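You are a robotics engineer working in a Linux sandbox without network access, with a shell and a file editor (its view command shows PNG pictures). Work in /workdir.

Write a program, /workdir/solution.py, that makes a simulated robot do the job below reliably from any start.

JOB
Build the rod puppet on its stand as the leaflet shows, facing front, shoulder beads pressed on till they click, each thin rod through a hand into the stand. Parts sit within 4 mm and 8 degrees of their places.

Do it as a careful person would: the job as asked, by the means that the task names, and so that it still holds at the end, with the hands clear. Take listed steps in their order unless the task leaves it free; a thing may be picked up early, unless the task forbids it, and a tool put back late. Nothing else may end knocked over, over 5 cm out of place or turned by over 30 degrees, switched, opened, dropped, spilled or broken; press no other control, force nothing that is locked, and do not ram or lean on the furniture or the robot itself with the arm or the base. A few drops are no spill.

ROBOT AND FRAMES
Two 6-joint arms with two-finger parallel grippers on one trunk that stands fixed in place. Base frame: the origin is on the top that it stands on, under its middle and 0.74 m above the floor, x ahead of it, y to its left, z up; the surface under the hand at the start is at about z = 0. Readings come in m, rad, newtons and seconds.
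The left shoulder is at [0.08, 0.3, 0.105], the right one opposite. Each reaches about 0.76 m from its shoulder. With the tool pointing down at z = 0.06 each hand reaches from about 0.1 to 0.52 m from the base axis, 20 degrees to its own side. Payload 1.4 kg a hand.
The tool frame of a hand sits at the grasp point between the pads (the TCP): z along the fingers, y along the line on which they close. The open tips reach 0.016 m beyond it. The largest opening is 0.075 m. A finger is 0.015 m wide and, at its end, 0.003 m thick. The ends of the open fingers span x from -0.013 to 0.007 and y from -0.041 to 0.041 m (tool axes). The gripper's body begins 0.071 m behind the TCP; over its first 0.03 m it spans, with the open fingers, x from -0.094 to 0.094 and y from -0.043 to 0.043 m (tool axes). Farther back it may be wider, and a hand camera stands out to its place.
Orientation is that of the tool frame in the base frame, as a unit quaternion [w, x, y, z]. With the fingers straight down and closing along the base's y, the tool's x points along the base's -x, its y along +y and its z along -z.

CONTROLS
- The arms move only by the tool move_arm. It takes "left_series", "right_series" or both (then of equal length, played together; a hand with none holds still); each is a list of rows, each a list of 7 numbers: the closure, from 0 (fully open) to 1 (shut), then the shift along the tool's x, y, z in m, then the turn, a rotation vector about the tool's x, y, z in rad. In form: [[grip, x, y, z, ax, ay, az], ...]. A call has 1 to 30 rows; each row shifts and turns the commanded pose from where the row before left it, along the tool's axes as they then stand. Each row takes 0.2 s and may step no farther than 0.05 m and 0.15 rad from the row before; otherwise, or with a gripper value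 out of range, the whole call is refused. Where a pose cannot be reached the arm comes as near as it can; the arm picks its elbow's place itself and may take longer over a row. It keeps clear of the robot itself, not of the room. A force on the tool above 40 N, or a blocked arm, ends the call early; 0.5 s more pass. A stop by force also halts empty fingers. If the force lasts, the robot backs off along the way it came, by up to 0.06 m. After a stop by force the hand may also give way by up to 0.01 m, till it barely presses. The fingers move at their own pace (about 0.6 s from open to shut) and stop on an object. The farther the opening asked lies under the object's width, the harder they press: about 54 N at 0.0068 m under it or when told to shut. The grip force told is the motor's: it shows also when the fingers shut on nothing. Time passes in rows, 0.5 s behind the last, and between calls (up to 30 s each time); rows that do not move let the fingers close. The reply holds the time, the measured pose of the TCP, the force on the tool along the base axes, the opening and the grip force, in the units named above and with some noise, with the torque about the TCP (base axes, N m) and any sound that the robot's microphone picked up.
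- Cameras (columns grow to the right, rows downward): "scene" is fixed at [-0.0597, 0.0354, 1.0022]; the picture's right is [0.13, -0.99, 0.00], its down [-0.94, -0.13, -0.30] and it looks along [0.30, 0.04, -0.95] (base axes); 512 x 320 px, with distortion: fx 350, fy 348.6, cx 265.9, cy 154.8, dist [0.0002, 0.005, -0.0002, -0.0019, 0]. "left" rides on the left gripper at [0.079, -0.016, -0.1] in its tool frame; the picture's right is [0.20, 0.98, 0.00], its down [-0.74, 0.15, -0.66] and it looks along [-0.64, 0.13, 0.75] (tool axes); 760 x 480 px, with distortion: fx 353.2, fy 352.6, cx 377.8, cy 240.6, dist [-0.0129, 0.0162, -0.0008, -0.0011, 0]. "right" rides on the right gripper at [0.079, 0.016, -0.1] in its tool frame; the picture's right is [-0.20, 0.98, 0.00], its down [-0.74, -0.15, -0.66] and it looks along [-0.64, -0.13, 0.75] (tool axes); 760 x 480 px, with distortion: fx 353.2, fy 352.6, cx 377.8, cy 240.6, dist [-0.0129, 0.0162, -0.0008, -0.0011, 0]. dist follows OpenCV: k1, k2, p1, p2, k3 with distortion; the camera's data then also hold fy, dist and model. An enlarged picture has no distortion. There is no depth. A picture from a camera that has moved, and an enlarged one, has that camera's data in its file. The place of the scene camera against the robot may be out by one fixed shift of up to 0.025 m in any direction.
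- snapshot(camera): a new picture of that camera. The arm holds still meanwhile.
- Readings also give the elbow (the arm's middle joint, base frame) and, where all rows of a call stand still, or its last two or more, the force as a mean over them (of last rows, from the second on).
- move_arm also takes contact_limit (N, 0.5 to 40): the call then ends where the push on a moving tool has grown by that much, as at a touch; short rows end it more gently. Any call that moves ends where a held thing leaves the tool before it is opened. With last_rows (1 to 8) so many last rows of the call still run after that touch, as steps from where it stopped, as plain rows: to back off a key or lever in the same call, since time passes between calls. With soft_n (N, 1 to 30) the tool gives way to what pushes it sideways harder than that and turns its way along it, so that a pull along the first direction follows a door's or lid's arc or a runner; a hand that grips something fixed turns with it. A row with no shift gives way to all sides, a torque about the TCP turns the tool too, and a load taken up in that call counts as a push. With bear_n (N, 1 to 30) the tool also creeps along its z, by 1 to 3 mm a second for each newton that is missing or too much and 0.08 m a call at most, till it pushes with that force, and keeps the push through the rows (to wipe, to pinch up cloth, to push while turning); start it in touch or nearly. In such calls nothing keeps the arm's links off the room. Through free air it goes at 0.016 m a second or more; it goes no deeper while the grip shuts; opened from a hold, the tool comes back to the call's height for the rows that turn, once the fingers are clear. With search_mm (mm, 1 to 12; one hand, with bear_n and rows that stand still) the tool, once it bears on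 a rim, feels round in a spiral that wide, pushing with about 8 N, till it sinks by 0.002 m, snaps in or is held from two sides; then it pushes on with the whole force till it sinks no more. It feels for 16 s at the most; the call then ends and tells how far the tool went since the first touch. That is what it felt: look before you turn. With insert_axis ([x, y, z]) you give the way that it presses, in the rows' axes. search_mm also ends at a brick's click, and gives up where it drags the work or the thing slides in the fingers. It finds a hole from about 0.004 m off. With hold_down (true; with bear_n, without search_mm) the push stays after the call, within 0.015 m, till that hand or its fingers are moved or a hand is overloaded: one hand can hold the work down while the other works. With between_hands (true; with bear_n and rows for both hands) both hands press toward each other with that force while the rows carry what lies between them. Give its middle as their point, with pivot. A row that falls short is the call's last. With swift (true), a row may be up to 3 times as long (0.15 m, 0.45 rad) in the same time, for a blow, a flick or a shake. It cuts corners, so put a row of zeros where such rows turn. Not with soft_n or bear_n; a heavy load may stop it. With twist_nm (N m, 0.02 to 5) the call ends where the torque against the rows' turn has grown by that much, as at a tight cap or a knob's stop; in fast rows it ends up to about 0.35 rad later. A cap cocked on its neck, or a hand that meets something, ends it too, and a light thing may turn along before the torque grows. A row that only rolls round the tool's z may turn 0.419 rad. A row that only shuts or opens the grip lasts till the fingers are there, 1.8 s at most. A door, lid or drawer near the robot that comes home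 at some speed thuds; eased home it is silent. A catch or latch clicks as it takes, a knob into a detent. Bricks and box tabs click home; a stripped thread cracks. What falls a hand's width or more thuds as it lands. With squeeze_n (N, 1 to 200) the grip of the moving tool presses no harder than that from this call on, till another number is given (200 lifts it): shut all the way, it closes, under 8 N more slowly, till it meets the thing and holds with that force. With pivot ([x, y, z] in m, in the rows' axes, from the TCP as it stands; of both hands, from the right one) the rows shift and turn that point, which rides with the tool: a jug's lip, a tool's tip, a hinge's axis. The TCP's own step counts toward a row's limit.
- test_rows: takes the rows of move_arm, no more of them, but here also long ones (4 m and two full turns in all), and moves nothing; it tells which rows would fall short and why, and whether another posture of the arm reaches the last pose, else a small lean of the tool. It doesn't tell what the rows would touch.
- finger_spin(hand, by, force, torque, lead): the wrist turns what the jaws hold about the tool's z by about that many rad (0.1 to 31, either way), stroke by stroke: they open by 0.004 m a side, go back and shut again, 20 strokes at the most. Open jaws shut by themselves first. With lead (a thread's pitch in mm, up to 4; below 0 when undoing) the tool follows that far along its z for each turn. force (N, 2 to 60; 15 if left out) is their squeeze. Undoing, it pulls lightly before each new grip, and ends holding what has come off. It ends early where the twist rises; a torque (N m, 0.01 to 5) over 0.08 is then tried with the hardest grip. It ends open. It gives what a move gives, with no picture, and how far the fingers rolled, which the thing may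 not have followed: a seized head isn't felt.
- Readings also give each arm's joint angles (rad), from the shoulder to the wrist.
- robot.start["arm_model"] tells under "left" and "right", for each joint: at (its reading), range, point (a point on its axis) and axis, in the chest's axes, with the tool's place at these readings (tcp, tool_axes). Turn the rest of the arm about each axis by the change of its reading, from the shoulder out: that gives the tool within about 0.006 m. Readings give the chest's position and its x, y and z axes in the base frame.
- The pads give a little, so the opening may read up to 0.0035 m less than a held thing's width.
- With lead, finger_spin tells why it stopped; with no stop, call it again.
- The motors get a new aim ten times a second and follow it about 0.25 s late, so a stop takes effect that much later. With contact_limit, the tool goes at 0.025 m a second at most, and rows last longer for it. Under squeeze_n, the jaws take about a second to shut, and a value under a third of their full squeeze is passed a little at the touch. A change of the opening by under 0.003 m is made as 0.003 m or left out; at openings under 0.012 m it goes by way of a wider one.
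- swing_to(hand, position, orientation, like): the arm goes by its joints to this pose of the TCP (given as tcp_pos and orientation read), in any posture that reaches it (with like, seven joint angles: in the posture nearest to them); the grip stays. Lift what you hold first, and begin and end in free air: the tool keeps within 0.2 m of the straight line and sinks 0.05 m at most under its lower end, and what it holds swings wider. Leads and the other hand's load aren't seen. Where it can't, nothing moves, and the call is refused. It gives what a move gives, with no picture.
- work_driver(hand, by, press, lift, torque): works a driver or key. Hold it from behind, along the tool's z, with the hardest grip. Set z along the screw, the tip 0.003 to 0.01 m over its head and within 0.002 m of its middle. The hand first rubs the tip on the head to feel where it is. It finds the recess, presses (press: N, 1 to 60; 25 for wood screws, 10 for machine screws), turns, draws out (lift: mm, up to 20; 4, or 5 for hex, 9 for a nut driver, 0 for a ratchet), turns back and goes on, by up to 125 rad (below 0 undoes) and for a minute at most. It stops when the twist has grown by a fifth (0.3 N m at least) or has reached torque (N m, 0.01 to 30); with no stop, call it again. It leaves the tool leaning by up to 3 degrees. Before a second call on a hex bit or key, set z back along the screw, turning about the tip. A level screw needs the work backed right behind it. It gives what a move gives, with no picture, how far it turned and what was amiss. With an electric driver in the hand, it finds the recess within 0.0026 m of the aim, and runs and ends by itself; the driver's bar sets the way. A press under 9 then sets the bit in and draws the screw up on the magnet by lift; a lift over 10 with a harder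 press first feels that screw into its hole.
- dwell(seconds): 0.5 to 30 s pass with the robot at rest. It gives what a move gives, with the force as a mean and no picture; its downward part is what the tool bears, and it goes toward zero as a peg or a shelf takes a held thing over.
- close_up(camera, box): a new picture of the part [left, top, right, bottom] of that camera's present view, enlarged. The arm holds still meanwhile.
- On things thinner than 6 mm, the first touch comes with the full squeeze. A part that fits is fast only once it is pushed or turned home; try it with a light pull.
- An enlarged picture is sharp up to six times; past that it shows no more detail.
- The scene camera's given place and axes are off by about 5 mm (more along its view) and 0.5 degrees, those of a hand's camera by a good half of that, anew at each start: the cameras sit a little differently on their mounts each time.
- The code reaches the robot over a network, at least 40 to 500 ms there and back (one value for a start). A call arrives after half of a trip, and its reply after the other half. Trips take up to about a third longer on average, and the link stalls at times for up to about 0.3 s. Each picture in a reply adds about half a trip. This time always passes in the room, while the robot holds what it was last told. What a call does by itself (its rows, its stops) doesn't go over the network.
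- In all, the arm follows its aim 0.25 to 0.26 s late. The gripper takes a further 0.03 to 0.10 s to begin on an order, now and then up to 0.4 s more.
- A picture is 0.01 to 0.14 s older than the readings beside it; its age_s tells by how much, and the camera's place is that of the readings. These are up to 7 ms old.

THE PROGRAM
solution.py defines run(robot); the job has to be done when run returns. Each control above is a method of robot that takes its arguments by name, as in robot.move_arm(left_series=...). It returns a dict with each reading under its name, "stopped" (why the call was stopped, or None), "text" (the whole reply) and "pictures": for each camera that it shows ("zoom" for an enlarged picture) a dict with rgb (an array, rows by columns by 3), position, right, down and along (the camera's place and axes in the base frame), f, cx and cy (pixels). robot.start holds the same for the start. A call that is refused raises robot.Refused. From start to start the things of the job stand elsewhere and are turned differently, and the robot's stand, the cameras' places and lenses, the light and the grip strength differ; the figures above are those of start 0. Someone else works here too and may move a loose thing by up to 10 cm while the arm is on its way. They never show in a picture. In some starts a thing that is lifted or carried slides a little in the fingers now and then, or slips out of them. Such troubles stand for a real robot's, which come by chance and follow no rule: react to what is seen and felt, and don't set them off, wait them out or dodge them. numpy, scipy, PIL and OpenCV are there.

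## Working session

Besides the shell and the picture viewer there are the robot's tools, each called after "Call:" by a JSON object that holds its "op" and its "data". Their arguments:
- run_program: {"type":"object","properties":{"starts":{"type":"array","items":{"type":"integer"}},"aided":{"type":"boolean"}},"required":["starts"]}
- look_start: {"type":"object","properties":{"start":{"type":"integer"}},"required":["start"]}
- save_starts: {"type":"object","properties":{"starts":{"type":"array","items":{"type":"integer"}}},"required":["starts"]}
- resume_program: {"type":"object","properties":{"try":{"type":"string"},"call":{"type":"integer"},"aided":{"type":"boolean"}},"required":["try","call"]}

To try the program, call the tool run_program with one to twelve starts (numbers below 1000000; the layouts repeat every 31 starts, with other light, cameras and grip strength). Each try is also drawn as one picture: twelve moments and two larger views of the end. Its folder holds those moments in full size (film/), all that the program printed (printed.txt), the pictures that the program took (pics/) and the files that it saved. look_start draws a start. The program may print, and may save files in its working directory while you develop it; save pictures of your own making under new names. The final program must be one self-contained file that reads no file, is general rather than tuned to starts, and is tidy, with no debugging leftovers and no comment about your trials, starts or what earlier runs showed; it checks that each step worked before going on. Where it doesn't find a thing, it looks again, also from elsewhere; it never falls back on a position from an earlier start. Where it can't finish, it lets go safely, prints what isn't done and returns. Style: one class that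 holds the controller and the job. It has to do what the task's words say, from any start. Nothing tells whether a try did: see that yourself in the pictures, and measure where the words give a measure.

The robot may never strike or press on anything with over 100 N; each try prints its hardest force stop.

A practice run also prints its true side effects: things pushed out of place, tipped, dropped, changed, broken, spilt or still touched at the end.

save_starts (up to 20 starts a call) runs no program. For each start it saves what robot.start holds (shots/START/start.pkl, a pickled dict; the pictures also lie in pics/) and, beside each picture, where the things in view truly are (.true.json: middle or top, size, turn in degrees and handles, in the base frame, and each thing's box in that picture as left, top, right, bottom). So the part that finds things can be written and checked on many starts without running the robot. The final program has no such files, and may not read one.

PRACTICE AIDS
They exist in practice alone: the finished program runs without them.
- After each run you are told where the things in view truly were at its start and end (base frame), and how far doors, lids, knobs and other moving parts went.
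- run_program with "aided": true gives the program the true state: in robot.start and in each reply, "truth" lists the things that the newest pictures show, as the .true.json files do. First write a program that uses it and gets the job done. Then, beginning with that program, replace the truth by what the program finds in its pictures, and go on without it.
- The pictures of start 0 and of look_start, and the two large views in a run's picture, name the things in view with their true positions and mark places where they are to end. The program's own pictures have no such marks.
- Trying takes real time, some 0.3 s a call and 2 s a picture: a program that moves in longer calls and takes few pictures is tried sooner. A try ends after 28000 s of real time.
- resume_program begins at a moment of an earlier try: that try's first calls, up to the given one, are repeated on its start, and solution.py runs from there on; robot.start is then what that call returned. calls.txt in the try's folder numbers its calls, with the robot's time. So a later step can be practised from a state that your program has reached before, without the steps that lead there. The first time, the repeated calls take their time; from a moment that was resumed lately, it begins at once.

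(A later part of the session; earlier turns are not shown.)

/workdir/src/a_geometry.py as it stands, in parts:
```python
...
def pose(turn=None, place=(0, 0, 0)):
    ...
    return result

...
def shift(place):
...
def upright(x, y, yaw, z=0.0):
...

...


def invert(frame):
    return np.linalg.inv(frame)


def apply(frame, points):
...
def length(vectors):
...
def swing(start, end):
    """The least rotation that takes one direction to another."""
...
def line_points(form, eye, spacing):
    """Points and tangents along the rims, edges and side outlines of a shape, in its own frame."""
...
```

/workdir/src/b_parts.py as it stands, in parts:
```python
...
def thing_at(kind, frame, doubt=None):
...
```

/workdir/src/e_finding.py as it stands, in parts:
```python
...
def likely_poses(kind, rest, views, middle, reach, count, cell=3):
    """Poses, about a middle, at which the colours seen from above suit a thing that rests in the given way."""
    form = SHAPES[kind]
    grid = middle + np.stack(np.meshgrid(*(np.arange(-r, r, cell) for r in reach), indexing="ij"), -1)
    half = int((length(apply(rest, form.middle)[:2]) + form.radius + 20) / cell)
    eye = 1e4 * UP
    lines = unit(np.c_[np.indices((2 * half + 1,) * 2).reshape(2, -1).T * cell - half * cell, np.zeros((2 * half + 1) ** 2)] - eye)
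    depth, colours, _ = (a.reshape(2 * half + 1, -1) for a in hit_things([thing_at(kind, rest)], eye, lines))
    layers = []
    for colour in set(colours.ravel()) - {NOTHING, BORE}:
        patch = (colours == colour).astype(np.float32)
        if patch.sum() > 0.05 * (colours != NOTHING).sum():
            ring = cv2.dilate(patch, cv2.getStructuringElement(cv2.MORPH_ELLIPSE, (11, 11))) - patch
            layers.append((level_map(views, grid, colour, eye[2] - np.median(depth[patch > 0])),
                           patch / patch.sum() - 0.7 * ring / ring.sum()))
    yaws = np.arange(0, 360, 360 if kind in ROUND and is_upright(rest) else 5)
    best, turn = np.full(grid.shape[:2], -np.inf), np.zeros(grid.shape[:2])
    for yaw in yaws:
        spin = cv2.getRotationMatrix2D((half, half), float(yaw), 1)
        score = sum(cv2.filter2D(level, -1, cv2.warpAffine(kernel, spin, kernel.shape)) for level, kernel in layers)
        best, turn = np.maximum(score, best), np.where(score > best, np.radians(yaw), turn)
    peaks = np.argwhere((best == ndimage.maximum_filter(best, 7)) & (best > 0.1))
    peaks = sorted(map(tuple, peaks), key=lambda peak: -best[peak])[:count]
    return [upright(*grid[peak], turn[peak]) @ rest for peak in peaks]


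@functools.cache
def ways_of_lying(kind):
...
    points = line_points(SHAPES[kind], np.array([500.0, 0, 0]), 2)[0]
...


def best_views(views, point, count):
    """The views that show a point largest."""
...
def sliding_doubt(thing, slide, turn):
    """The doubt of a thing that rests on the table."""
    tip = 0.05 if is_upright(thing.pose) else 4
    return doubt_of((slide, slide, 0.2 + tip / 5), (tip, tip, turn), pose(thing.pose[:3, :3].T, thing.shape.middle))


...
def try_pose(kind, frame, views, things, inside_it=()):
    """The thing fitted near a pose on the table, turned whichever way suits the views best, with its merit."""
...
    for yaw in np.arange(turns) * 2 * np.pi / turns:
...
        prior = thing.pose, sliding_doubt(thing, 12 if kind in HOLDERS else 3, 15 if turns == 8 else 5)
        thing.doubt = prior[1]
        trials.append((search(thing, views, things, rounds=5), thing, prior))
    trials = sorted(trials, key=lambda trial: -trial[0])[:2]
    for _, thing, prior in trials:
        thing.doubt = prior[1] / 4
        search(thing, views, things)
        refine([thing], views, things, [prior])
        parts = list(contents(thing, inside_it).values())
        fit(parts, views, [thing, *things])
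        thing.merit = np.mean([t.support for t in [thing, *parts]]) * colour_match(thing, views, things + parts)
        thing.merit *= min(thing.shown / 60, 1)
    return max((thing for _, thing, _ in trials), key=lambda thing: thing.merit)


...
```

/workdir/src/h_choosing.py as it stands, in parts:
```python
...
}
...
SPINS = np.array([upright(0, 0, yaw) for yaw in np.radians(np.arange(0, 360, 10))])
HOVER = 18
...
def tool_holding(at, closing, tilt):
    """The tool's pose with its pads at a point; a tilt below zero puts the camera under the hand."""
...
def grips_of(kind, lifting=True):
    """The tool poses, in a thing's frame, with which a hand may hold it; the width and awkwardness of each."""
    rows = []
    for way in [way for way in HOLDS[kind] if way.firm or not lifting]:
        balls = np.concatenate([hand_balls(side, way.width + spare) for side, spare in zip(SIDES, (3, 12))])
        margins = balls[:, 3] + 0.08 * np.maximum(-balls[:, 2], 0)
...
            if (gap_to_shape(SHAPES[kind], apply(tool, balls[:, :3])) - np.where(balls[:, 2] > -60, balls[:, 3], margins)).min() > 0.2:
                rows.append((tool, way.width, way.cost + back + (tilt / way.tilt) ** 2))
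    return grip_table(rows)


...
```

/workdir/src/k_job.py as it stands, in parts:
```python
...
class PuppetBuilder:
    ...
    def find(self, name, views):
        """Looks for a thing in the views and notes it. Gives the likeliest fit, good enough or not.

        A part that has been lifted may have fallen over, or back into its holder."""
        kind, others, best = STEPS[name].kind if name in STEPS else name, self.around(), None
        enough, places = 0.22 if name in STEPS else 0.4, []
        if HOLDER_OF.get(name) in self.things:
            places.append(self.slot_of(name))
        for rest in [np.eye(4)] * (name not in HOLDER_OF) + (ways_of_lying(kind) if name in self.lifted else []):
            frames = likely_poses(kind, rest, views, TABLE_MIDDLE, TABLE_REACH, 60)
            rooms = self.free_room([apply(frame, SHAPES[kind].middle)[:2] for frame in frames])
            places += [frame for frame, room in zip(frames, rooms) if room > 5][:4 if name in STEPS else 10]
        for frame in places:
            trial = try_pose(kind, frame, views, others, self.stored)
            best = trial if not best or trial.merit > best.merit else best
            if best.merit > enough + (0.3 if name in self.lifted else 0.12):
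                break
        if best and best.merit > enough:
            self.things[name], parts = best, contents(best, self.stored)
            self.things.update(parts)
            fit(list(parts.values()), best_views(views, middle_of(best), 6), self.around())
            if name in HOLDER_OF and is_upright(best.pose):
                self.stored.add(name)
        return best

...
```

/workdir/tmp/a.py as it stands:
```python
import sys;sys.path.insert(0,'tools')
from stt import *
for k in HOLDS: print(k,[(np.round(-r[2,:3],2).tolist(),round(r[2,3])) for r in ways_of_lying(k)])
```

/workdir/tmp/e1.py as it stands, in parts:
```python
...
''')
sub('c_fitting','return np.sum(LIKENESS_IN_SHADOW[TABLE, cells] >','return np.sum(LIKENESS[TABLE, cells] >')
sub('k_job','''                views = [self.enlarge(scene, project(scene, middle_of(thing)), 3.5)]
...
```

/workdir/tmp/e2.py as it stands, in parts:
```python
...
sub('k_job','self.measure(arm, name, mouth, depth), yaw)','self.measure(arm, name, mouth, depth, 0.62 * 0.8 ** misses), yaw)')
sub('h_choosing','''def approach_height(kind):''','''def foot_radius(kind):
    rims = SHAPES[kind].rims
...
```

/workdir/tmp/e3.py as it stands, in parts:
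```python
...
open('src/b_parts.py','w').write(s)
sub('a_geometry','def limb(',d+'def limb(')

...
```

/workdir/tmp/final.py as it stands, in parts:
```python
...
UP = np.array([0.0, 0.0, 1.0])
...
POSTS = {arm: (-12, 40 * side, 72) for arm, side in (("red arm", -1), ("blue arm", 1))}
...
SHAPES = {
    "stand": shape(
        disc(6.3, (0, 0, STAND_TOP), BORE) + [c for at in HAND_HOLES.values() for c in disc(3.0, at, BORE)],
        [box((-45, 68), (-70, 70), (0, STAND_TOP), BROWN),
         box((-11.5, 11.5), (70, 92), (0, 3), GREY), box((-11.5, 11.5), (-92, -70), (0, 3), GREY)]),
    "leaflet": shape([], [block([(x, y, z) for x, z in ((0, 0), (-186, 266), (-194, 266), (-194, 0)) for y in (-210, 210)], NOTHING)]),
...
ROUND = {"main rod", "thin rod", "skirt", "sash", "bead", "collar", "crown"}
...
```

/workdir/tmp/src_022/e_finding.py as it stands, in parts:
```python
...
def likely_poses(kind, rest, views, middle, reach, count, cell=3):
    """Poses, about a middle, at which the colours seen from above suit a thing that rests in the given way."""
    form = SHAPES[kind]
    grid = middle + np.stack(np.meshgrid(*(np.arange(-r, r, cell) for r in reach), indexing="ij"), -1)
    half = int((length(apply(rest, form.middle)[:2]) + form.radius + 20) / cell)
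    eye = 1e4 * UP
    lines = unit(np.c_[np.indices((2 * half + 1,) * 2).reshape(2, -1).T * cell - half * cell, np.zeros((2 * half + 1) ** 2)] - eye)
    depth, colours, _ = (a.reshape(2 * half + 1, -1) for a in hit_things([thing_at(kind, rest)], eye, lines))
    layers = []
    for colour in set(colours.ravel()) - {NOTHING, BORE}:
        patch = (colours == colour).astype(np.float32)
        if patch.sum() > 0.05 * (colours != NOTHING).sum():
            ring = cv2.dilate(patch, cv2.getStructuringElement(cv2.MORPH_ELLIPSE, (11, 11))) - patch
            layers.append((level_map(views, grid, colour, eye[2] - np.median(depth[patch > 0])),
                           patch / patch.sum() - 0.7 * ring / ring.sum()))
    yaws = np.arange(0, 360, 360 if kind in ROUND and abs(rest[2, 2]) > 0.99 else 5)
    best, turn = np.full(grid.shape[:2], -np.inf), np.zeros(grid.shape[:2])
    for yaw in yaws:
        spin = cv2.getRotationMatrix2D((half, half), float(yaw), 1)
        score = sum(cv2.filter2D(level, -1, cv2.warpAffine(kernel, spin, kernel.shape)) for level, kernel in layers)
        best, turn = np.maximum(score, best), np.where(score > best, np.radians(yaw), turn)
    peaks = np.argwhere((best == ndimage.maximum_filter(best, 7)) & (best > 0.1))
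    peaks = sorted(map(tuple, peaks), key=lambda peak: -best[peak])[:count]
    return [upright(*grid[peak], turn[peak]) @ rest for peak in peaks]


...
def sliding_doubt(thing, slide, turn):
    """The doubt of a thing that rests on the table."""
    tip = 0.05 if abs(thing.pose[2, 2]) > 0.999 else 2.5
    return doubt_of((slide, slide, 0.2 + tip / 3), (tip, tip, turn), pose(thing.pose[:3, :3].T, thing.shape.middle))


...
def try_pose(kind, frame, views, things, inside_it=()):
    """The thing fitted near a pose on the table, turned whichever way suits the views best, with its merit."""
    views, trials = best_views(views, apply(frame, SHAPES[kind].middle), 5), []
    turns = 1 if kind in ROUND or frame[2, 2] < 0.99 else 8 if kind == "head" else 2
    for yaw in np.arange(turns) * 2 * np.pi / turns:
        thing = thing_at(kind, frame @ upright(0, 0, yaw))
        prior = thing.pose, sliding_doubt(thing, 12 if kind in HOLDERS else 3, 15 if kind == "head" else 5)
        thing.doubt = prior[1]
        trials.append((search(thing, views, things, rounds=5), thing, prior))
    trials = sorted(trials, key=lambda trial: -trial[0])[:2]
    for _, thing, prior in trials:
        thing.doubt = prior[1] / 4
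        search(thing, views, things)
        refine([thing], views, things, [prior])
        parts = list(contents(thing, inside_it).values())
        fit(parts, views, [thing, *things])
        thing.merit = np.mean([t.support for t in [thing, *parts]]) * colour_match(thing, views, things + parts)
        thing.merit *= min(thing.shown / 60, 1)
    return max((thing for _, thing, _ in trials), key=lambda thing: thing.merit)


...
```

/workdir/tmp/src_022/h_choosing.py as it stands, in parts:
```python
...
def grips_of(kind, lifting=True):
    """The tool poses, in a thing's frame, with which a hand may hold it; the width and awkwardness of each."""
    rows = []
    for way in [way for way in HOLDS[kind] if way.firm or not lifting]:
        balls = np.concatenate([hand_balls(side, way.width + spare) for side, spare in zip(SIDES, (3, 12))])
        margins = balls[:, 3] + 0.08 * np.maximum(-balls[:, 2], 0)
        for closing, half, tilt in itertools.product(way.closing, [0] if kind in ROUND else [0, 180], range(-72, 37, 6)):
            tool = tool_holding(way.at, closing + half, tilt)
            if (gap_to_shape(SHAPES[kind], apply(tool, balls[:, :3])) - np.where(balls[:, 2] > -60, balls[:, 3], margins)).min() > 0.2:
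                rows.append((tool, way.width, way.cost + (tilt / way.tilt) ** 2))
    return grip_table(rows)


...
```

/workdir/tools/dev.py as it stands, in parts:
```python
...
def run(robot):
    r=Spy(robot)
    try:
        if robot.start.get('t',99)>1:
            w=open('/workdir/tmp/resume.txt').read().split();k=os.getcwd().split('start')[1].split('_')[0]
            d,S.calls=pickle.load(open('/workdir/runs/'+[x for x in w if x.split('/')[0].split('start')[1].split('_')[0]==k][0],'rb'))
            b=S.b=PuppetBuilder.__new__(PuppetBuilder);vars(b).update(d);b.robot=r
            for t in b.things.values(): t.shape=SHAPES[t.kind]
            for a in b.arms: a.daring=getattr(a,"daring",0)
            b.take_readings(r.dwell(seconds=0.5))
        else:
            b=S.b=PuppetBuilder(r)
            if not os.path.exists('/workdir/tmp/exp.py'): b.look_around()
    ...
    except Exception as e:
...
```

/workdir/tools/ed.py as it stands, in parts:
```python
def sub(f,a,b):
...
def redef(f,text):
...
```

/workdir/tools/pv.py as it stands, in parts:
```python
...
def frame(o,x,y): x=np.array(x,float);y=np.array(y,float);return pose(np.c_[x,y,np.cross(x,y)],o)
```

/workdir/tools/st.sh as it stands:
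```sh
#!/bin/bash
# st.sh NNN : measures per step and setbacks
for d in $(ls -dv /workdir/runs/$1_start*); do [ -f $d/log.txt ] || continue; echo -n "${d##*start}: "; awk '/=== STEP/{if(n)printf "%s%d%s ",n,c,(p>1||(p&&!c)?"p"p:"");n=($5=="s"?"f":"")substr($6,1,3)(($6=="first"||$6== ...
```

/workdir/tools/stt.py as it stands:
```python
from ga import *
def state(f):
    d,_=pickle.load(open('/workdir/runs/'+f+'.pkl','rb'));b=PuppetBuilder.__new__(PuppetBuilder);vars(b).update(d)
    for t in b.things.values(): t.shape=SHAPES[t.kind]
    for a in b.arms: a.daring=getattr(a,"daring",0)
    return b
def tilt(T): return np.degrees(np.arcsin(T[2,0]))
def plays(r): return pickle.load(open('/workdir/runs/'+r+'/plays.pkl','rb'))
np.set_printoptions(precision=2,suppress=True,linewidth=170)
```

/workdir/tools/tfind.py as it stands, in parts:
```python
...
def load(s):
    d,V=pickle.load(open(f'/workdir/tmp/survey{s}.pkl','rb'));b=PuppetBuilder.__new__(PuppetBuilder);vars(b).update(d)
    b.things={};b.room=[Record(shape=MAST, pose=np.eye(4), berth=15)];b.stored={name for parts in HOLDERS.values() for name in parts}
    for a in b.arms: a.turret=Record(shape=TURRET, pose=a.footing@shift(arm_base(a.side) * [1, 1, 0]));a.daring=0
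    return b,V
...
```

```bash
cd /workdir; cat > tmp/e.py <<'E'
import sys;sys.path.insert(0,'tools')
from ed import *
redef('e_finding','''
def ways_of_lying(kind):
    """The poses in which a thing may come to rest on its side; the steadiest come first."""
    points = line_points(SHAPES[kind], np.array([500.0, 0, 0]), 2)[0]
    planes, middle = ConvexHull(points).equations, points.mean(0)
    heights = -planes @ [*middle, 1]
    faces = np.array([planes[k] for k in np.argsort(heights)
                      if abs(planes[k, 2]) < 0.9 and (planes @ [*(middle + heights[k] * planes[k, :3]), 1]).max() < 0.1])
    downs = np.c_[length(faces[:, :2]), faces[:, 2]] if kind in ROUND else faces[:, :3]
    return [pose(swing(face[:3], -UP), -face[3] * UP) for k, face in enumerate(faces) if (downs[:k] @ downs[k] < 0.9).all()]
''')
sub('e_finding','''    views, trials = best_views(views, apply(frame, SHAPES[kind].middle), 5), []
    turns = 1 if kind in ROUND or frame[2, 2] < 0.99 else 8 if kind in ("head", *POSTS) else 2
    for yaw in np.arange(turns) * 2 * np.pi / turns:
        thing = thing_at(kind, frame @ upright(0, 0, yaw))''','''    middle, lying, trials = apply(frame, SHAPES[kind].middle), not is_upright(frame), []
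    views, pivot = best_views(views, middle, 5), shift(middle if lying else frame[:3, 3])
    turns = 2 if lying else 1 if kind in ROUND else 8 if kind in ("head", *POSTS) else 2
    for yaw in np.arange(turns) * 2 * np.pi / turns:
        thing = thing_at(kind, pivot @ upright(0, 0, yaw) @ invert(pivot) @ frame)''')
sub('c_fitting','''def is_upright(thing):
    return thing.pose[2, 2] > 0.95


''','')
sub('a_geometry','''def invert(''','''def is_upright(frame):
    return frame[2, 2] > 0.95


def invert(''')
sub('k_job','is_upright(best)','is_upright(best.pose)')
sub('e_finding','abs(rest[2, 2]) > 0.99','is_upright(rest)')
sub('e_finding','0.05 if abs(thing.pose[2, 2]) > 0.999 else 2.5','0.05 if is_upright(thing.pose) else 4')
sub('e_finding','0.2 + tip / 3','0.2 + tip / 5')
sub('h_choosing','''        for closing, half, tilt in itertools.product(way.closing, [0] if kind in ROUND else [0, 180], range(-72, 37, 6)):
            tool = tool_holding(way.at, closing + half, tilt)
''','''        for closing, half, (tilt, back) in itertools.product(way.closing, [0] if kind in ROUND else [0, 180], REACHES):
            tool = tool_holding(way.at, closing + half, tilt) @ shift(-back * UP)
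''')
sub('h_choosing',"way.cost + (tilt","way.cost + back + (tilt")
sub('h_choosing','''SPINS =''','''# How a hand may reach for a hold: its tilt in degrees, and how far it stays back. Lying parts need the last few.
REACHES = [(tilt, 0) for tilt in range(-72, 37, 6)] + [(tilt, 4.5) for tilt in (-72, -66, -60)]
SPINS =''')
E
python tmp/e.py; python tools/undef.py; export OPENBLAS_NUM_THREADS=1; python tmp/a.py; sed -i 's/b.things={};/b.things={};b.lifted=set();/' tools/tfind.py; sed -i 's/a.daring=getattr(a,"daring",0)/a.daring=getattr(a,"daring",0);a.attempts=0;b.lifted=set()/' tools/stt.py tools/dev.py; ls tmp/survey*; (python tools/tfind.py 0 1 2 3 > tmp/p1.txt 2>&1 & python tools/tplan3.py 022_start35 022_start40 022_start33 022_start41 019_start11 022_start44 > tmp/p2.txt 2>&1; wait); cat tmp/p1.txt tmp/p2.txt
```

```text
unused Exception
self attrs unknown set() lines 2344 longest 150
main rod [([0.98, 0.17, -0.0], 6)]
thin rod [([0.98, -0.17, -0.03], 2)]
skirt [([0.99, 0.04, 0.13], 28)]
sash [([1.0, 0.05, -0.0], 20)]
torso [([1.0, -0.0, -0.08], 12), ([-1.0, -0.0, -0.08], 12), ([0.45, 0.04, 0.89], 50), ([-0.45, 0.04, 0.89], 50), ([-0.03, 0.79, -0.62], 12), ([-0.03, -0.79, -0.62], 12)]
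red arm [([0.1, -0.99, 0.04], 20), ([-0.24, 0.86, -0.46], 7), ([0.61, -0.45, 0.65], 14), ([0.67, 0.53, 0.52], 13), ([-0.98, -0.18, 0.05], 8)]
blue arm [([0.1, 0.99, 0.04], 20), ([-0.24, -0.86, -0.46], 7), ([0.61, 0.45, 0.65], 14), ([0.67, -0.53, 0.52], 13), ([-0.98, 0.18, 0.05], 8)]
bead [([0.99, -0.14, -0.02], 7), ([0.49, 0.49, 0.72], 13), ([0.81, 0.12, -0.58], 4)]
collar [([1.0, 0.06, 0.02], 17)]
head [([0.45, -0.89, -0.09], 15), ([0.45, 0.89, -0.09], 15), ([-0.53, 0.85, 0.05], 24), ([-0.53, -0.85, 0.05], 24), ([0.06, 0.99, 0.13], 27), ([0.06, -0.99, 0.13], 27), ([-0.86, -0.0, -0.5], 10), ([-0.57, -0.15, 0.81], 60), ([0.96, 0.05, 0.27], 36), ([0.5, 0.33, 0.8], 60), ([0.5, -0.33, 0.8], 60)]
crown [([0.82, -0.16, 0.55], 26)]
tmp/survey0.pkl
tmp/survey1.pkl
tmp/survey10.pkl
tmp/survey13.pkl
tmp/survey2.pkl
tmp/survey3.pkl
tmp/survey4.pkl
tmp/survey5.pkl
tmp/survey6.pkl
tmp/survey7.pkl
tmp/survey8.pkl
tmp/survey9.pkl
0 16s sta56/1 rod67/3 arm68/1 ski60/1 tor47/1 hea59/1 cro45/1 sas32/2 col68/1 fir35/1 sec25/4
1 13s sta53/1 rod68/2 arm73/1 ski57/1 tor58/1 hea64/1 cro49/1 sas33/2 col64/1 fir!!19/4 sec!!19/4
2 12s sta56/2 rod66/1 arm57/1 ski55/1 tor57/1 hea56/1 cro44/1 sas29/4 col65/1 fir58/1 sec!!7/4
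3 15s sta56/1 rod71/2 arm70/1 ski50/1 tor42/1 hea56/1 cro49/1 sas31/2 col60/1 fir25/4 sec!!20/4
022_start35 16s  tors l-48/6:10 
022_start40 18s  sash l-6/39:10 r-48/39:6 | blue r-36/15:13 
022_start33 20s  tors r-48/29:12 l-72/29:4 turn-tor-90 | red  l-72/15:11 | blue r6/15:10 turn-blu-147 r-36/15:5 
022_start41 16s  tors l-36/64:12 r-48/29:5 
019_start11 19s  tors l-36/29:12 r-60/6:4 turn-tor105 | seco r12/14:12 l-30/14:6 
022_start44 16s  tors l-6/29:11 r-48/29:5 
```

```bash
cd /workdir; sed -i 's/if abs(planes\[k, 2\]) < 0.9 and/if abs(planes[k, 2]) < 0.57 and/; s/if (downs\[:k\] @ downs\[k\] < 0.9).all()\]/if (downs[:k] @ downs[k] < 0.9).all()][:4]/' src/e_finding.py; python tmp/a.py | cut -c1-150; ls tmp/exp.py; cat solution.py
```

```text
main rod [([0.98, 0.17, -0.0], 6)]
thin rod [([0.98, -0.17, -0.03], 2)]
skirt [([0.99, 0.04, 0.13], 28)]
sash [([1.0, 0.05, -0.0], 20)]
torso [([1.0, -0.0, -0.08], 12), ([-1.0, -0.0, -0.08], 12)]
red arm [([0.1, -0.99, 0.04], 20), ([-0.24, 0.86, -0.46], 7), ([0.67, 0.53, 0.52], 13), ([-0.98, -0.18, 0.05], 8)]
blue arm [([0.1, 0.99, 0.04], 20), ([-0.24, -0.86, -0.46], 7), ([0.67, -0.53, 0.52], 13), ([-0.98, 0.18, 0.05], 8)]
bead [([0.99, -0.14, -0.02], 7), ([0.83, -0.12, 0.55], 12), ([0.74, -0.36, -0.57], 5)]
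collar [([1.0, 0.06, 0.02], 17)]
head [([0.45, -0.89, -0.09], 15), ([0.45, 0.89, -0.09], 15), ([-0.53, 0.85, 0.05], 24), ([-0.53, -0.85, 0.05], 24)]
crown [([0.82, -0.16, 0.55], 26)]
import sys;sys.path.insert(0,'/workdir/tools')
from dev import runls: cannot access 'tmp/exp.py': No such file or directory
```

Call:
{"op": "run_program", "data": {"starts": [15,16,17,18,19,20,21,22,23,24,25,26]}}

```text
start 15: the simulator could not run this start; take another

start 16: the program ran to its end; ended at 119 s after 50 calls; force stops 0; side effects: none; picture: runs/023_start16/film.png
truly, at the start (base frame, m): thick main rod middle [0.508, -0.173, 0.101], turned -48.0 degrees; batik puppet skirt middle [0.298, 0.222, 0.039], turned 41.0 degrees; red sash ring middle [0.291, 0.141, 0.007], turned 158.0 degrees; green puppet torso middle [0.137, 0.226, 0.027], turned -80.0 degrees; blue collar middle [-0.092, 0.057, 0.006], turned -77.0 degrees; white-faced puppet head middle [0.194, 0.131, 0.036], turned 25.0 degrees; gold puppet crown middle [0.227, 0.375, 0.021], turned 149.0 degrees; red-cuffed puppet arm middle [0.416, -0.2, 0.054], turned -87.0 degrees; thin hand rod middle [0.56, -0.23, 0.07], turned -48.0 degrees; blue-cuffed puppet arm middle [0.42, -0.292, 0.054], turned -88.0 degrees; thin hand rod middle [0.607, -0.281, 0.07], turned -48.0 degrees; red shoulder bead middle [0.389, -0.358, 0.008], turned -23.0 degrees; red shoulder bead middle [0.54, -0.37, 0.008], turned 73.0 degrees; arm holder middle [0.427, -0.246, 0.042], turned -87.0 degrees; rod holder middle [0.554, -0.231, 0.013], turned -48.0 degrees; puppet leaflet middle [0.558, 0.12, 0.133], turned -54.0 degrees
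truly, at the end (base frame, m): thick main rod middle [0.508, -0.173, 0.101], turned -48.0 degrees; batik puppet skirt middle [0.298, 0.222, 0.039], turned 41.0 degrees; red sash ring middle [0.291, 0.141, 0.007], turned 158.0 degrees; green puppet torso middle [0.137, 0.226, 0.027], turned -80.0 degrees; blue collar middle [-0.092, 0.057, 0.006], turned -77.0 degrees; white-faced puppet head middle [0.194, 0.131, 0.036], turned 25.0 degrees; gold puppet crown middle [0.227, 0.375, 0.021], turned 149.0 degrees; red-cuffed puppet arm middle [0.416, -0.2, 0.054], turned -87.0 degrees; thin hand rod middle [0.56, -0.23, 0.07], turned -48.0 degrees; blue-cuffed puppet arm middle [0.42, -0.292, 0.054], turned -88.0 degrees; thin hand rod middle [0.607, -0.281, 0.07], turned -48.0 degrees; red shoulder bead middle [0.389, -0.358, 0.008], turned -23.0 degrees; red shoulder bead middle [0.54, -0.37, 0.008], turned 73.0 degrees; arm holder middle [0.427, -0.246, 0.042], turned -87.0 degrees; rod holder middle [0.554, -0.231, 0.013], turned -48.0 degrees
[] ValueError('attempt to get argmax of an empty sequence')

start 17: the program ran to its end; ended at 1352 s after 842 calls; force stops 0; side effects: none; picture: runs/023_start17/film.png
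truly, at the start (base frame, m): thick main rod middle [0.425, -0.138, 0.101], turned -110.0 degrees; batik puppet skirt middle [0.246, 0.054, 0.039], turned 170.0 degrees; red sash ring middle [0.24, 0.239, 0.007], turned 115.0 degrees; green puppet torso middle [0.321, 0.503, 0.027], turned 95.0 degrees; blue collar middle [0.203, 0.154, 0.006], turned 63.0 degrees; white-faced puppet head middle [0.387, 0.409, 0.036], turned 16.0 degrees; gold puppet crown middle [0.527, 0.411, 0.021], turned 29.0 degrees; red-cuffed puppet arm middle [0.279, -0.141, 0.054], turned -124.0 degrees; thin hand rod middle [0.399, -0.211, 0.07], turned -110.0 degrees; blue-cuffed puppet arm middle [0.227, -0.217, 0.054], turned -124.0 degrees; thin hand rod middle [0.375, -0.277, 0.07], turned -110.0 degrees; rod holder middle [0.395, -0.207, 0.013], turned -110.0 degrees; arm holder middle [0.261, -0.184, 0.042], turned -124.0 degrees; white paint tin middle [0.604, -0.414, 0.025], turned -59.0 degrees; red paint tin middle [0.639, -0.353, 0.025], turned -99.0 degrees; puppet leaflet middle [0.656, 0.009, 0.133], turned -99.0 degrees
truly, at the end (base frame, m): batik puppet skirt middle [0.381, 0.053, 0.065], turned -135.0 degrees; red sash ring middle [0.381, 0.053, 0.111], turned 150.0 degrees; green puppet torso middle [0.381, 0.053, 0.144], turned -100.0 degrees; blue collar middle [0.381, 0.052, 0.174], turned -7.0 degrees; white-faced puppet head middle [0.383, 0.051, 0.216], turned -99.0 degrees; gold puppet crown middle [0.38, 0.052, 0.261], turned -21.0 degrees; red-cuffed puppet arm middle [0.366, 0.093, 0.133], turned -104.0 degrees; thin hand rod middle [0.344, 0.102, 0.07], turned -89.0 degrees; blue-cuffed puppet arm middle [0.353, 0.021, 0.133], turned -100.0 degrees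; thin hand rod middle [0.331, 0.022, 0.07], turned -70.0 degrees; arm holder middle [0.263, -0.185, 0.042], turned -124.0 degrees; rod holder middle [0.395, -0.207, 0.013], turned -110.0 degrees
done

start 18: the program ran to its end; ended at 1452 s after 790 calls; force stops 0; side effects: none; picture: runs/023_start18/film.png
truly, at the start (base frame, m): thick main rod middle [0.399, -0.263, 0.101], turned -96.0 degrees; batik puppet skirt middle [0.37, 0.371, 0.039], turned 162.0 degrees; red sash ring middle [0.177, -0.053, 0.007], turned 150.0 degrees; green puppet torso middle [0.171, 0.151, 0.027], turned 59.0 degrees; blue collar middle [0.323, 0.146, 0.006], turned -12.0 degrees; white-faced puppet head middle [0.211, 0.079, 0.036], turned 94.0 degrees; gold puppet crown middle [0.604, 0.334, 0.021], turned 49.0 degrees; red-cuffed puppet arm middle [0.243, -0.205, 0.054], turned -101.0 degrees; thin hand rod middle [0.39, -0.34, 0.07], turned -96.0 degrees; blue-cuffed puppet arm middle [0.224, -0.295, 0.054], turned -102.0 degrees; thin hand rod middle [0.383, -0.411, 0.07], turned -97.0 degrees; rod holder middle [0.385, -0.337, 0.013], turned -96.0 degrees; arm holder middle [0.243, -0.252, 0.042], turned -101.0 degrees; white paint tin middle [0.568, -0.52, 0.025], turned -59.0 degrees; red paint tin middle [0.604, -0.459, 0.025], turned -99.0 degrees; puppet leaflet middle [0.621, -0.097, 0.133], turned -99.0 degrees
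truly, at the end (base frame, m): batik puppet skirt middle [0.345, -0.052, 0.065], turned 122.0 degrees; red sash ring middle [0.345, -0.053, 0.111], turned 169.0 degrees; green puppet torso middle [0.345, -0.052, 0.144], turned -101.0 degrees; blue collar middle [0.345, -0.052, 0.174], turned 19.0 degrees; white-faced puppet head middle [0.349, -0.053, 0.216], turned -99.0 degrees; gold puppet crown middle [0.346, -0.053, 0.261], turned 0.0 degrees; red-cuffed puppet arm middle [0.331, -0.013, 0.133], turned -100.0 degrees; thin hand rod middle [0.308, -0.006, 0.07], turned -89.0 degrees; blue-cuffed puppet arm middle [0.317, -0.084, 0.133], turned -98.0 degrees; arm holder middle [0.244, -0.252, 0.042], turned -101.0 degrees; rod holder middle [0.385, -0.337, 0.013], turned -96.0 degrees
done

start 19: the program ran to its end; ended at 2044 s after 976 calls; force stops 0; side effects: none; picture: runs/023_start19/film.png
truly, at the start (base frame, m): thick main rod middle [0.382, -0.396, 0.101], turned -113.0 degrees; batik puppet skirt middle [0.366, -0.007, 0.039], turned 8.0 degrees; red sash ring middle [0.445, 0.234, 0.007], turned 25.0 degrees; green puppet torso middle [0.474, 0.101, 0.027], turned -47.0 degrees; blue collar middle [0.158, -0.15, 0.006], turned -21.0 degrees; white-faced puppet head middle [0.235, 0.157, 0.036], turned -34.0 degrees; gold puppet crown middle [0.352, 0.121, 0.021], turned 14.0 degrees; red-cuffed puppet arm middle [0.173, -0.342, 0.054], turned -115.0 degrees; thin hand rod middle [0.352, -0.468, 0.07], turned -113.0 degrees; blue-cuffed puppet arm middle [0.134, -0.426, 0.054], turned -115.0 degrees; thin hand rod middle [0.324, -0.532, 0.07], turned -113.0 degrees; red shoulder bead middle [0.198, -0.536, 0.008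], turned 88.0 degrees; red shoulder bead middle [0.169, -0.581, 0.008], turned -120.0 degrees; arm holder middle [0.162, -0.388, 0.042], turned -115.0 degrees; rod holder middle [0.348, -0.463, 0.013], turned -113.0 degrees; folded yellow t-shirt middle [0.374, 0.649, 0.031], turned -98.0 degrees
truly, at the end (base frame, m): batik puppet skirt middle [0.346, -0.193, 0.065], turned 29.0 degrees; red sash ring middle [0.346, -0.193, 0.111], turned -135.0 degrees; green puppet torso middle [0.346, -0.192, 0.144], turned -101.0 degrees; blue collar middle [0.346, -0.192, 0.174], turned 0.0 degrees; white-faced puppet head middle [0.348, -0.193, 0.216], turned -98.0 degrees; gold puppet crown middle [0.345, -0.193, 0.261], turned -24.0 degrees; red-cuffed puppet arm middle [0.33, -0.155, 0.133], turned -97.0 degrees; thin hand rod middle [0.308, -0.148, 0.07], turned -75.0 degrees; blue-cuffed puppet arm middle [0.318, -0.225, 0.132], turned -97.0 degrees; thin hand rod middle [0.296, -0.225, 0.07], turned -39.0 degrees; red shoulder bead middle [0.351, -0.164, 0.171], turned -10.0 degrees; arm holder middle [0.163, -0.388, 0.042], turned -115.0 degrees; rod holder middle [0.348, -0.463, 0.013], turned -113.0 degrees
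done

start 20: the program ran to its end; ended at 1776 s after 959 calls; force stops 0; side effects: none; picture: runs/023_start20/film.png
truly, at the start (base frame, m): thick main rod middle [0.316, -0.18, 0.101], turned -87.0 degrees; batik puppet skirt middle [0.182, -0.01, 0.039], turned 113.0 degrees; red sash ring middle [0.458, 0.295, 0.007], turned -23.0 degrees; green puppet torso middle [0.356, 0.347, 0.027], turned -105.0 degrees; blue collar middle [0.291, 0.226, 0.006], turned -71.0 degrees; white-faced puppet head middle [0.222, 0.172, 0.036], turned 67.0 degrees; gold puppet crown middle [0.504, 0.438, 0.021], turned -103.0 degrees; red-cuffed puppet arm middle [0.203, -0.159, 0.054], turned -135.0 degrees; thin hand rod middle [0.32, -0.257, 0.07], turned -87.0 degrees; blue-cuffed puppet arm middle [0.137, -0.224, 0.054], turned -136.0 degrees; thin hand rod middle [0.324, -0.327, 0.07], turned -87.0 degrees; red shoulder bead middle [0.149, -0.329, 0.008], turned 149.0 degrees; red shoulder bead middle [0.212, -0.392, 0.008], turned 166.0 degrees; rod holder middle [0.315, -0.255, 0.013], turned -87.0 degrees; red paint tin middle [0.568, -0.353, 0.025], turned -99.0 degrees; white paint tin middle [0.533, -0.414, 0.025], turned -59.0 degrees
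truly, at the end (base frame, m): batik puppet skirt middle [0.31, 0.055, 0.065], turned -177.0 degrees; red sash ring middle [0.31, 0.055, 0.111], turned -72.0 degrees; green puppet torso middle [0.31, 0.055, 0.144], turned -102.0 degrees; blue collar middle [0.31, 0.054, 0.174], turned -50.0 degrees; white-faced puppet head middle [0.312, 0.054, 0.216], turned -100.0 degrees; gold puppet crown middle [0.309, 0.055, 0.261], turned -163.0 degrees; red-cuffed puppet arm middle [0.296, 0.094, 0.133], turned -102.0 degrees; thin hand rod middle [0.274, 0.102, 0.07], turned -29.0 degrees; blue-cuffed puppet arm middle [0.282, 0.022, 0.133], turned -97.0 degrees; thin hand rod middle [0.26, 0.022, 0.07], turned -40.0 degrees; red shoulder bead middle [0.316, 0.083, 0.171], turned 177.0 degrees; red shoulder bead middle [0.304, 0.026, 0.171], turned -53.0 degrees; rod holder middle [0.315, -0.255, 0.013], turned -87.0 degrees; arm holder middle [0.179, -0.199, 0.042], turned -135.0 degrees; white paint tin middle [0.533, -0.414, 0.025], turned -59.0 degrees
done

start 21: the program ran to its end; ended at 1425 s after 836 calls; force stops 0; side effects: none; picture: runs/023_start21/film.png
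truly, at the start (base frame, m): thick main rod middle [0.503, -0.286, 0.101], turned -59.0 degrees; batik puppet skirt middle [0.139, 0.183, 0.039], turned -110.0 degrees; red sash ring middle [0.191, -0.089, 0.007], turned 129.0 degrees; green puppet torso middle [0.305, 0.052, 0.027], turned -85.0 degrees; blue collar middle [0.178, 0.041, 0.006], turned 10.0 degrees; white-faced puppet head middle [0.02, 0.126, 0.036], turned 51.0 degrees; gold puppet crown middle [0.205, -0.18, 0.021], turned -167.0 degrees; red-cuffed puppet arm middle [0.385, -0.35, 0.054], turned -87.0 degrees; thin hand rod middle [0.543, -0.352, 0.07], turned -59.0 degrees; blue-cuffed puppet arm middle [0.389, -0.442, 0.054], turned -88.0 degrees; thin hand rod middle [0.579, -0.412, 0.07], turned -59.0 degrees; red shoulder bead middle [0.389, -0.546, 0.008], turned 124.0 degrees; red shoulder bead middle [0.494, -0.593, 0.008], turned 76.0 degrees; arm holder middle [0.396, -0.395, 0.042], turned -87.0 degrees; puppet leaflet middle [0.558, 0.02, 0.133], turned -54.0 degrees; rod holder middle [0.537, -0.353, 0.013], turned -59.0 degrees
truly, at the end (base frame, m): thick main rod middle [0.332, -0.143, 0.101], turned -35.0 degrees; batik puppet skirt middle [0.331, -0.143, 0.065], turned 158.0 degrees; red sash ring middle [0.331, -0.143, 0.111], turned 35.0 degrees; green puppet torso middle [0.332, -0.144, 0.144], turned -55.0 degrees; blue collar middle [0.332, -0.144, 0.174], turned -55.0 degrees; white-faced puppet head middle [0.334, -0.142, 0.216], turned -56.0 degrees; gold puppet crown middle [0.332, -0.144, 0.261], turned -123.0 degrees; red-cuffed puppet arm middle [0.293, -0.126, 0.133], turned -58.0 degrees; thin hand rod middle [0.272, -0.136, 0.07], turned -34.0 degrees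; blue-cuffed puppet arm middle [0.335, -0.186, 0.133], turned -53.0 degrees; thin hand rod middle [0.319, -0.202, 0.07], turned -14.0 degrees; red shoulder bead middle [0.348, -0.167, 0.171], turned 136.0 degrees; red shoulder bead middle [0.315, -0.12, 0.171], turned 84.0 degrees; arm holder middle [0.397, -0.395, 0.042], turned -87.0 degrees; rod holder middle [0.538, -0.352, 0.013], turned -59.0 degrees
done

start 22: the program ran to its end; ended at 712 s after 398 calls; force stops 0; side effects: none; picture: runs/023_start22/film.png
truly, at the start (base frame, m): thick main rod middle [0.367, -0.29, 0.101], turned -114.0 degrees; batik puppet skirt middle [0.394, 0.102, 0.039], turned 91.0 degrees; red sash ring middle [0.299, 0.084, 0.007], turned -29.0 degrees; green puppet torso middle [0.48, 0.179, 0.027], turned -35.0 degrees; white-faced puppet head middle [0.37, 0.233, 0.036], turned -123.0 degrees; gold puppet crown middle [0.316, 0.395, 0.021], turned -1.0 degrees; red-cuffed puppet arm middle [0.282, -0.229, 0.054], turned -117.0 degrees; thin hand rod middle [0.336, -0.361, 0.07], turned -114.0 degrees; blue-cuffed puppet arm middle [0.24, -0.311, 0.054], turned -118.0 degrees; rod holder middle [0.332, -0.357, 0.013], turned -114.0 degrees; arm holder middle [0.269, -0.274, 0.042], turned -117.0 degrees; puppet leaflet middle [0.621, -0.097, 0.133], turned -99.0 degrees; white paint tin middle [0.568, -0.52, 0.025], turned -59.0 degrees
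truly, at the end (base frame, m): thick main rod middle [0.347, -0.052, 0.101], turned -88.0 degrees; batik puppet skirt middle [0.347, -0.052, 0.065], turned 110.0 degrees; red sash ring middle [0.347, -0.052, 0.111], turned -50.0 degrees; green puppet torso middle [0.347, -0.051, 0.145], turned -100.0 degrees; white-faced puppet head middle [0.37, 0.233, 0.036], turned -123.0 degrees; gold puppet crown middle [0.316, 0.395, 0.021], turned -1.0 degrees; red-cuffed puppet arm middle [0.334, -0.01, 0.133], turned -109.0 degrees; thin hand rod middle [0.336, -0.361, 0.07], turned -114.0 degrees; blue-cuffed puppet arm middle [0.32, -0.084, 0.132], turned -96.0 degrees; thin hand rod middle [0.308, -0.425, 0.07], turned -114.0 degrees; red shoulder bead middle [0.122, -0.368, 0.008], turned 45.0 degrees; red shoulder bead middle [0.191, -0.441, 0.008], turned -175.0 degrees; arm holder middle [0.269, -0.273, 0.042], turned -117.0 degrees; rod holder middle [0.332, -0.357, 0.013], turned -114.0 degrees
['blue arm'] Setback('the right arm was stopped')

start 23: the program ran to its end; ended at 1203 s after 691 calls; force stops 0; side effects: none; picture: runs/023_start23/film.png
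truly, at the start (base frame, m): thick main rod middle [0.45, -0.298, 0.101], turned -53.0 degrees; batik puppet skirt middle [0.175, -0.305, 0.039], turned 101.0 degrees; red sash ring middle [0.142, -0.114, 0.007], turned 79.0 degrees; green puppet torso middle [0.078, 0.11, 0.027], turned -22.0 degrees; blue collar middle [0.086, -0.001, 0.006], turned 132.0 degrees; white-faced puppet head middle [-0.114, 0.013, 0.036], turned 170.0 degrees; gold puppet crown middle [0.052, -0.125, 0.021], turned 85.0 degrees; red-cuffed puppet arm middle [0.24, -0.41, 0.054], turned -23.0 degrees; thin hand rod middle [0.497, -0.359, 0.07], turned -53.0 degrees; blue-cuffed puppet arm middle [0.325, -0.447, 0.054], turned -24.0 degrees; thin hand rod middle [0.539, -0.415, 0.07], turned -53.0 degrees; red shoulder bead middle [0.372, -0.603, 0.008], turned -78.0 degrees; arm holder middle [0.286, -0.42, 0.042], turned -23.0 degrees; puppet leaflet middle [0.508, -0.03, 0.133], turned -54.0 degrees; rod holder middle [0.491, -0.36, 0.013], turned -53.0 degrees
truly, at the end (base frame, m): thick main rod middle [0.282, -0.192, 0.101], turned -23.0 degrees; batik puppet skirt middle [0.282, -0.193, 0.065], turned 146.0 degrees; green puppet torso middle [0.078, 0.11, 0.027], turned -22.0 degrees; blue collar middle [0.086, -0.001, 0.006], turned 132.0 degrees; white-faced puppet head middle [-0.114, 0.013, 0.036], turned 170.0 degrees; gold puppet crown middle [0.052, -0.125, 0.021], turned 85.0 degrees; red-cuffed puppet arm middle [0.24, -0.41, 0.054], turned -23.0 degrees; thin hand rod middle [0.497, -0.359, 0.07], turned -53.0 degrees; blue-cuffed puppet arm middle [0.325, -0.447, 0.054], turned -24.0 degrees; thin hand rod middle [0.539, -0.415, 0.07], turned -53.0 degrees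; red shoulder bead middle [0.51, -0.509, 0.008], turned -103.0 degrees; arm holder middle [0.286, -0.42, 0.042], turned -23.0 degrees; puppet leaflet middle [0.508, -0.03, 0.133], turned -54.0 degrees; rod holder middle [0.491, -0.36, 0.013], turned -53.0 degrees
['skirt'] Missing('the sash is not where it was')

start 24: the program ran to its end; ended at 1443 s after 919 calls; force stops 0; side effects: none; picture: runs/023_start24/film.png
truly, at the start (base frame, m): thick main rod middle [0.386, -0.099, 0.101], turned -112.0 degrees; batik puppet skirt middle [0.205, 0.483, 0.039], turned 119.0 degrees; red sash ring middle [0.281, 0.267, 0.007], turned -32.0 degrees; green puppet torso middle [0.599, 0.387, 0.027], turned 113.0 degrees; blue collar middle [0.171, 0.311, 0.006], turned 76.0 degrees; white-faced puppet head middle [0.491, 0.281, 0.036], turned 106.0 degrees; gold puppet crown middle [0.31, 0.479, 0.021], turned -171.0 degrees; red-cuffed puppet arm middle [0.178, -0.081, 0.054], turned -123.0 degrees; thin hand rod middle [0.358, -0.171, 0.07], turned -112.0 degrees; blue-cuffed puppet arm middle [0.127, -0.158, 0.054], turned -124.0 degrees; thin hand rod middle [0.332, -0.236, 0.07], turned -112.0 degrees; red shoulder bead middle [0.401, -0.291, 0.008], turned -138.0 degrees; red shoulder bead middle [0.357, -0.339, 0.008], turned -129.0 degrees; rod holder middle [0.354, -0.167, 0.013], turned -112.0 degrees; white paint tin middle [0.568, -0.379, 0.025], turned -59.0 degrees; red paint tin middle [0.604, -0.318, 0.025], turned -99.0 degrees
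truly, at the end (base frame, m): batik puppet skirt middle [0.345, 0.089, 0.065], turned 60.0 degrees; red sash ring middle [0.345, 0.09, 0.111], turned -5.0 degrees; green puppet torso middle [0.345, 0.089, 0.144], turned -102.0 degrees; blue collar middle [0.346, 0.09, 0.174], turned 85.0 degrees; white-faced puppet head middle [0.348, 0.09, 0.216], turned -101.0 degrees; gold puppet crown middle [0.345, 0.091, 0.261], turned 79.0 degrees; red-cuffed puppet arm middle [0.331, 0.129, 0.133], turned -102.0 degrees; thin hand rod middle [0.309, 0.137, 0.07], turned -89.0 degrees; blue-cuffed puppet arm middle [0.317, 0.057, 0.133], turned -97.0 degrees; thin hand rod middle [0.294, 0.057, 0.07], turned -80.0 degrees; red shoulder bead middle [0.339, 0.061, 0.171], turned -90.0 degrees; red shoulder bead middle [0.351, 0.118, 0.171], turned -90.0 degrees; arm holder middle [0.16, -0.125, 0.042], turned -124.0 degrees; rod holder middle [0.354, -0.167, 0.013], turned -112.0 degrees; white paint tin middle [0.568, -0.379, 0.025], turned -59.0 degrees
done

start 25: the program ran to its end; ended at 1311 s after 786 calls; force stops 0; side effects: none; picture: runs/023_start25/film.png
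truly, at the start (base frame, m): thick main rod middle [0.389, -0.397, 0.101], turned -103.0 degrees; batik puppet skirt middle [0.199, -0.105, 0.039], turned 134.0 degrees; red sash ring middle [0.175, 0.121, 0.007], turned 109.0 degrees; green puppet torso middle [0.461, 0.083, 0.027], turned -100.0 degrees; blue collar middle [0.275, -0.042, 0.006], turned 147.0 degrees; white-faced puppet head middle [0.356, 0.201, 0.036], turned -133.0 degrees; gold puppet crown middle [0.117, -0.007, 0.021], turned -19.0 degrees; red-cuffed puppet arm middle [0.185, -0.348, 0.054], turned -107.0 degrees; thin hand rod middle [0.376, -0.466, 0.07], turned -104.0 degrees; blue-cuffed puppet arm middle [0.158, -0.436, 0.054], turned -107.0 degrees; thin hand rod middle [0.359, -0.534, 0.07], turned -104.0 degrees; red shoulder bead middle [0.139, -0.566, 0.008], turned -82.0 degrees; arm holder middle [0.18, -0.395, 0.042], turned -107.0 degrees; rod holder middle [0.372, -0.462, 0.013], turned -104.0 degrees; folded yellow t-shirt middle [0.374, 0.649, 0.031], turned -98.0 degrees; folded yellow t-shirt middle [0.382, 0.649, 0.01], turned -101.0 degrees
truly, at the end (base frame, m): batik puppet skirt middle [0.346, -0.193, 0.065], turned 85.0 degrees; red sash ring middle [0.346, -0.193, 0.111], turned 38.0 degrees; green puppet torso middle [0.346, -0.193, 0.144], turned -100.0 degrees; blue collar middle [0.346, -0.193, 0.174], turned 128.0 degrees; white-faced puppet head middle [0.348, -0.194, 0.216], turned -99.0 degrees; gold puppet crown middle [0.345, -0.194, 0.261], turned -118.0 degrees; red-cuffed puppet arm middle [0.331, -0.154, 0.133], turned -100.0 degrees; thin hand rod middle [0.308, -0.147, 0.07], turned -69.0 degrees; blue-cuffed puppet arm middle [0.318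, -0.226, 0.133], turned -97.0 degrees; thin hand rod middle [0.295, -0.227, 0.07], turned -49.0 degrees; red shoulder bead middle [0.351, -0.164, 0.171], turned 130.0 degrees; arm holder middle [0.182, -0.397, 0.042], turned -107.0 degrees; rod holder middle [0.372, -0.462, 0.013], turned -104.0 degrees; folded yellow t-shirt middle [0.374, 0.649, 0.031], turned -98.0 degrees; folded yellow t-shirt middle [0.382, 0.649, 0.01], turned -101.0 degrees
done

start 26: the program ran to its end; ended at 1470 s after 872 calls; force stops 0; side effects: none; picture: runs/023_start26/film.png
truly, at the start (base frame, m): thick main rod middle [0.379, -0.133, 0.101], turned -98.0 degrees; batik puppet skirt middle [0.422, 0.254, 0.039], turned -6.0 degrees; red sash ring middle [0.46, 0.469, 0.007], turned 2.0 degrees; green puppet torso middle [0.346, 0.504, 0.027], turned -105.0 degrees; blue collar middle [0.208, 0.086, 0.006], turned 142.0 degrees; white-faced puppet head middle [0.271, 0.172, 0.036], turned 138.0 degrees; gold puppet crown middle [0.333, 0.336, 0.021], turned 53.0 degrees; red-cuffed puppet arm middle [0.133, -0.045, 0.054], turned -103.0 degrees; thin hand rod middle [0.368, -0.21, 0.07], turned -98.0 degrees; blue-cuffed puppet arm middle [0.112, -0.134, 0.054], turned -103.0 degrees; thin hand rod middle [0.358, -0.28, 0.07], turned -98.0 degrees; rod holder middle [0.363, -0.207, 0.013], turned -98.0 degrees; white paint tin middle [0.568, -0.379, 0.025], turned -59.0 degrees; red paint tin middle [0.604, -0.318, 0.025], turned -99.0 degrees; puppet leaflet middle [0.614, 0.042, 0.133], turned -98.0 degrees; arm holder middle [0.131, -0.091, 0.042], turned -103.0 degrees
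truly, at the end (base frame, m): batik puppet skirt middle [0.346, 0.089, 0.065], turned 54.0 degrees; red sash ring middle [0.346, 0.089, 0.111], turned -68.0 degrees; green puppet torso middle [0.346, 0.088, 0.144], turned -101.0 degrees; blue collar middle [0.346, 0.088, 0.174], turned -169.0 degrees; white-faced puppet head middle [0.349, 0.088, 0.216], turned -100.0 degrees; gold puppet crown middle [0.346, 0.088, 0.261], turned 54.0 degrees; red-cuffed puppet arm middle [0.331, 0.128, 0.133], turned -102.0 degrees; thin hand rod middle [0.309, 0.136, 0.07], turned -69.0 degrees; blue-cuffed puppet arm middle [0.318, 0.057, 0.133], turned -99.0 degrees; thin hand rod middle [0.294, 0.057, 0.07], turned -60.0 degrees; red shoulder bead middle [0.34, 0.06, 0.171], turned -9.0 degrees; red shoulder bead middle [0.351, 0.117, 0.171], turned -160.0 degrees; rod holder middle [0.364, -0.207, 0.013], turned -98.0 degrees; arm holder middle [0.132, -0.092, 0.042], turned -103.0 degrees; white paint tin middle [0.568, -0.379, 0.025], turned -59.0 degrees
done
```

```bash
cd /workdir; tools/st.sh 023 7 150
```

```text
16: 0 p0
  50 ERROR [('look_around', 2311), ('face_torso', 1732)] ValueError('attempt to get argmax of an empty sequence')
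17: mai4 ski3 sas2 tor2p2 red3 blu2 1b2p2 2b2 ftor0p1 col2 hea2 cro2 ftor0 1t4 2t4 1t0 2t0 hea0 cro0 p0
 423 SETBACK plan Setback no arm can take the first bead
18: mai3 ski2 sas2 tor2 red3 blu2 1b2 2b2 ftor0 col2 hea2p2 cro2 ftor0 1t4 2t4 1t0 2t0 hea0 cro0 p0
19: mai2 ski2 sas2p2 tor3 red2 blu3p2 1b2 2b2 ftor0 col2 hea2 cro2 ftor0 1t4 2t4 1t0p1 2t0 hea0 cro0 1t0p4 2t0 hea0 cro0 1t0p2 2t0 hea0 cro0 p0
20: mai2 ski2 sas2 tor2 red2 blu2 1b2p2 2b2 ftor0 col2 hea2p2 cro2 ftor0 1t4 2t4p2 1t0 2t0p2 hea0 cro0 1t0 2t0p1 hea0 cro0 1t0 2t0p2 hea0 cro0 p0
21: mai2 ski2 sas2 tor2 red5 blu3p2 1b2 2b2 ftor0p1 col2 hea2 cro2 ftor0 1t4 2t5 1t0p1 2t0 hea0 cro0 1t0 2t0 hea0 cro0 p0
22: mai2 ski2 sas2 tor3 red2 blu2 1b0 p0
 339 SETBACK plan Setback no arm can take the first bead
 340 SETBACK plan Setback no arm can take the first bead
 344 TEXT right hand out of reach, approached as far as the arm can: row 11 (row 11: the arm would meet the robot's body; short by 0.012 m and 0.
 344 SETBACK pick Setback the right arm was stopped
 350 TEXT right hand out of reach, approached as far as the arm can: row 13 (row 13: the arm would meet the robot's body; short by 0.004 m and 0.
 350 SETBACK pick Setback the right arm was stopped
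 356 TEXT right hand out of reach, approached as far as the arm can: row 11 (row 11: the arm would meet the robot's body; short by 0.012 m and 0.
23: mai2 ski2p2 sas0 p0
 128 SETBACK measure Setback the main rod is not seen
 132 SETBACK measure Setback the main rod is not seen
 136 SETBACK measure Setback the main rod is not seen
 226 SETBACK pick Missing the sash is not where it was
 226 FORGET sash
 268 SETBACK pick Missing the sash is not where it was
 268 FORGET sash
24: mai2 ski2 sas2 tor2p2 red2 blu2 1b8 2b5 ftor0 col2 hea2p2 cro2 ftor0 1t4 2t5 1t0p1 2t0 hea0 cro0 1t0 2t0 hea0 cro0 p0
 467 STOPPED stopped in row 2 (right hand): the arm was blocked (hand on something outside); the commanded pose is now the measured one
 477 STOPPED stopped in row 2 (right hand): the arm was blocked (hand on something outside); the commanded pose is now the measured one
25: mai2 ski5 sas2 tor2 red2 blu2p2 1b4 2b2 ftor0p1 col2 hea2 cro2 ftor0 1t4 2t4 1t0 2t0 hea0 cro0 p0
26: mai3 ski1 sas2 tor2 red3 blu2 1b3 2b2 ftor0 col2 hea4p2 cro2 ftor0 1t5p2 2t5 1t0p1 2t0 hea0 cro0 1t0 2t0 hea0 cro0 p0
```

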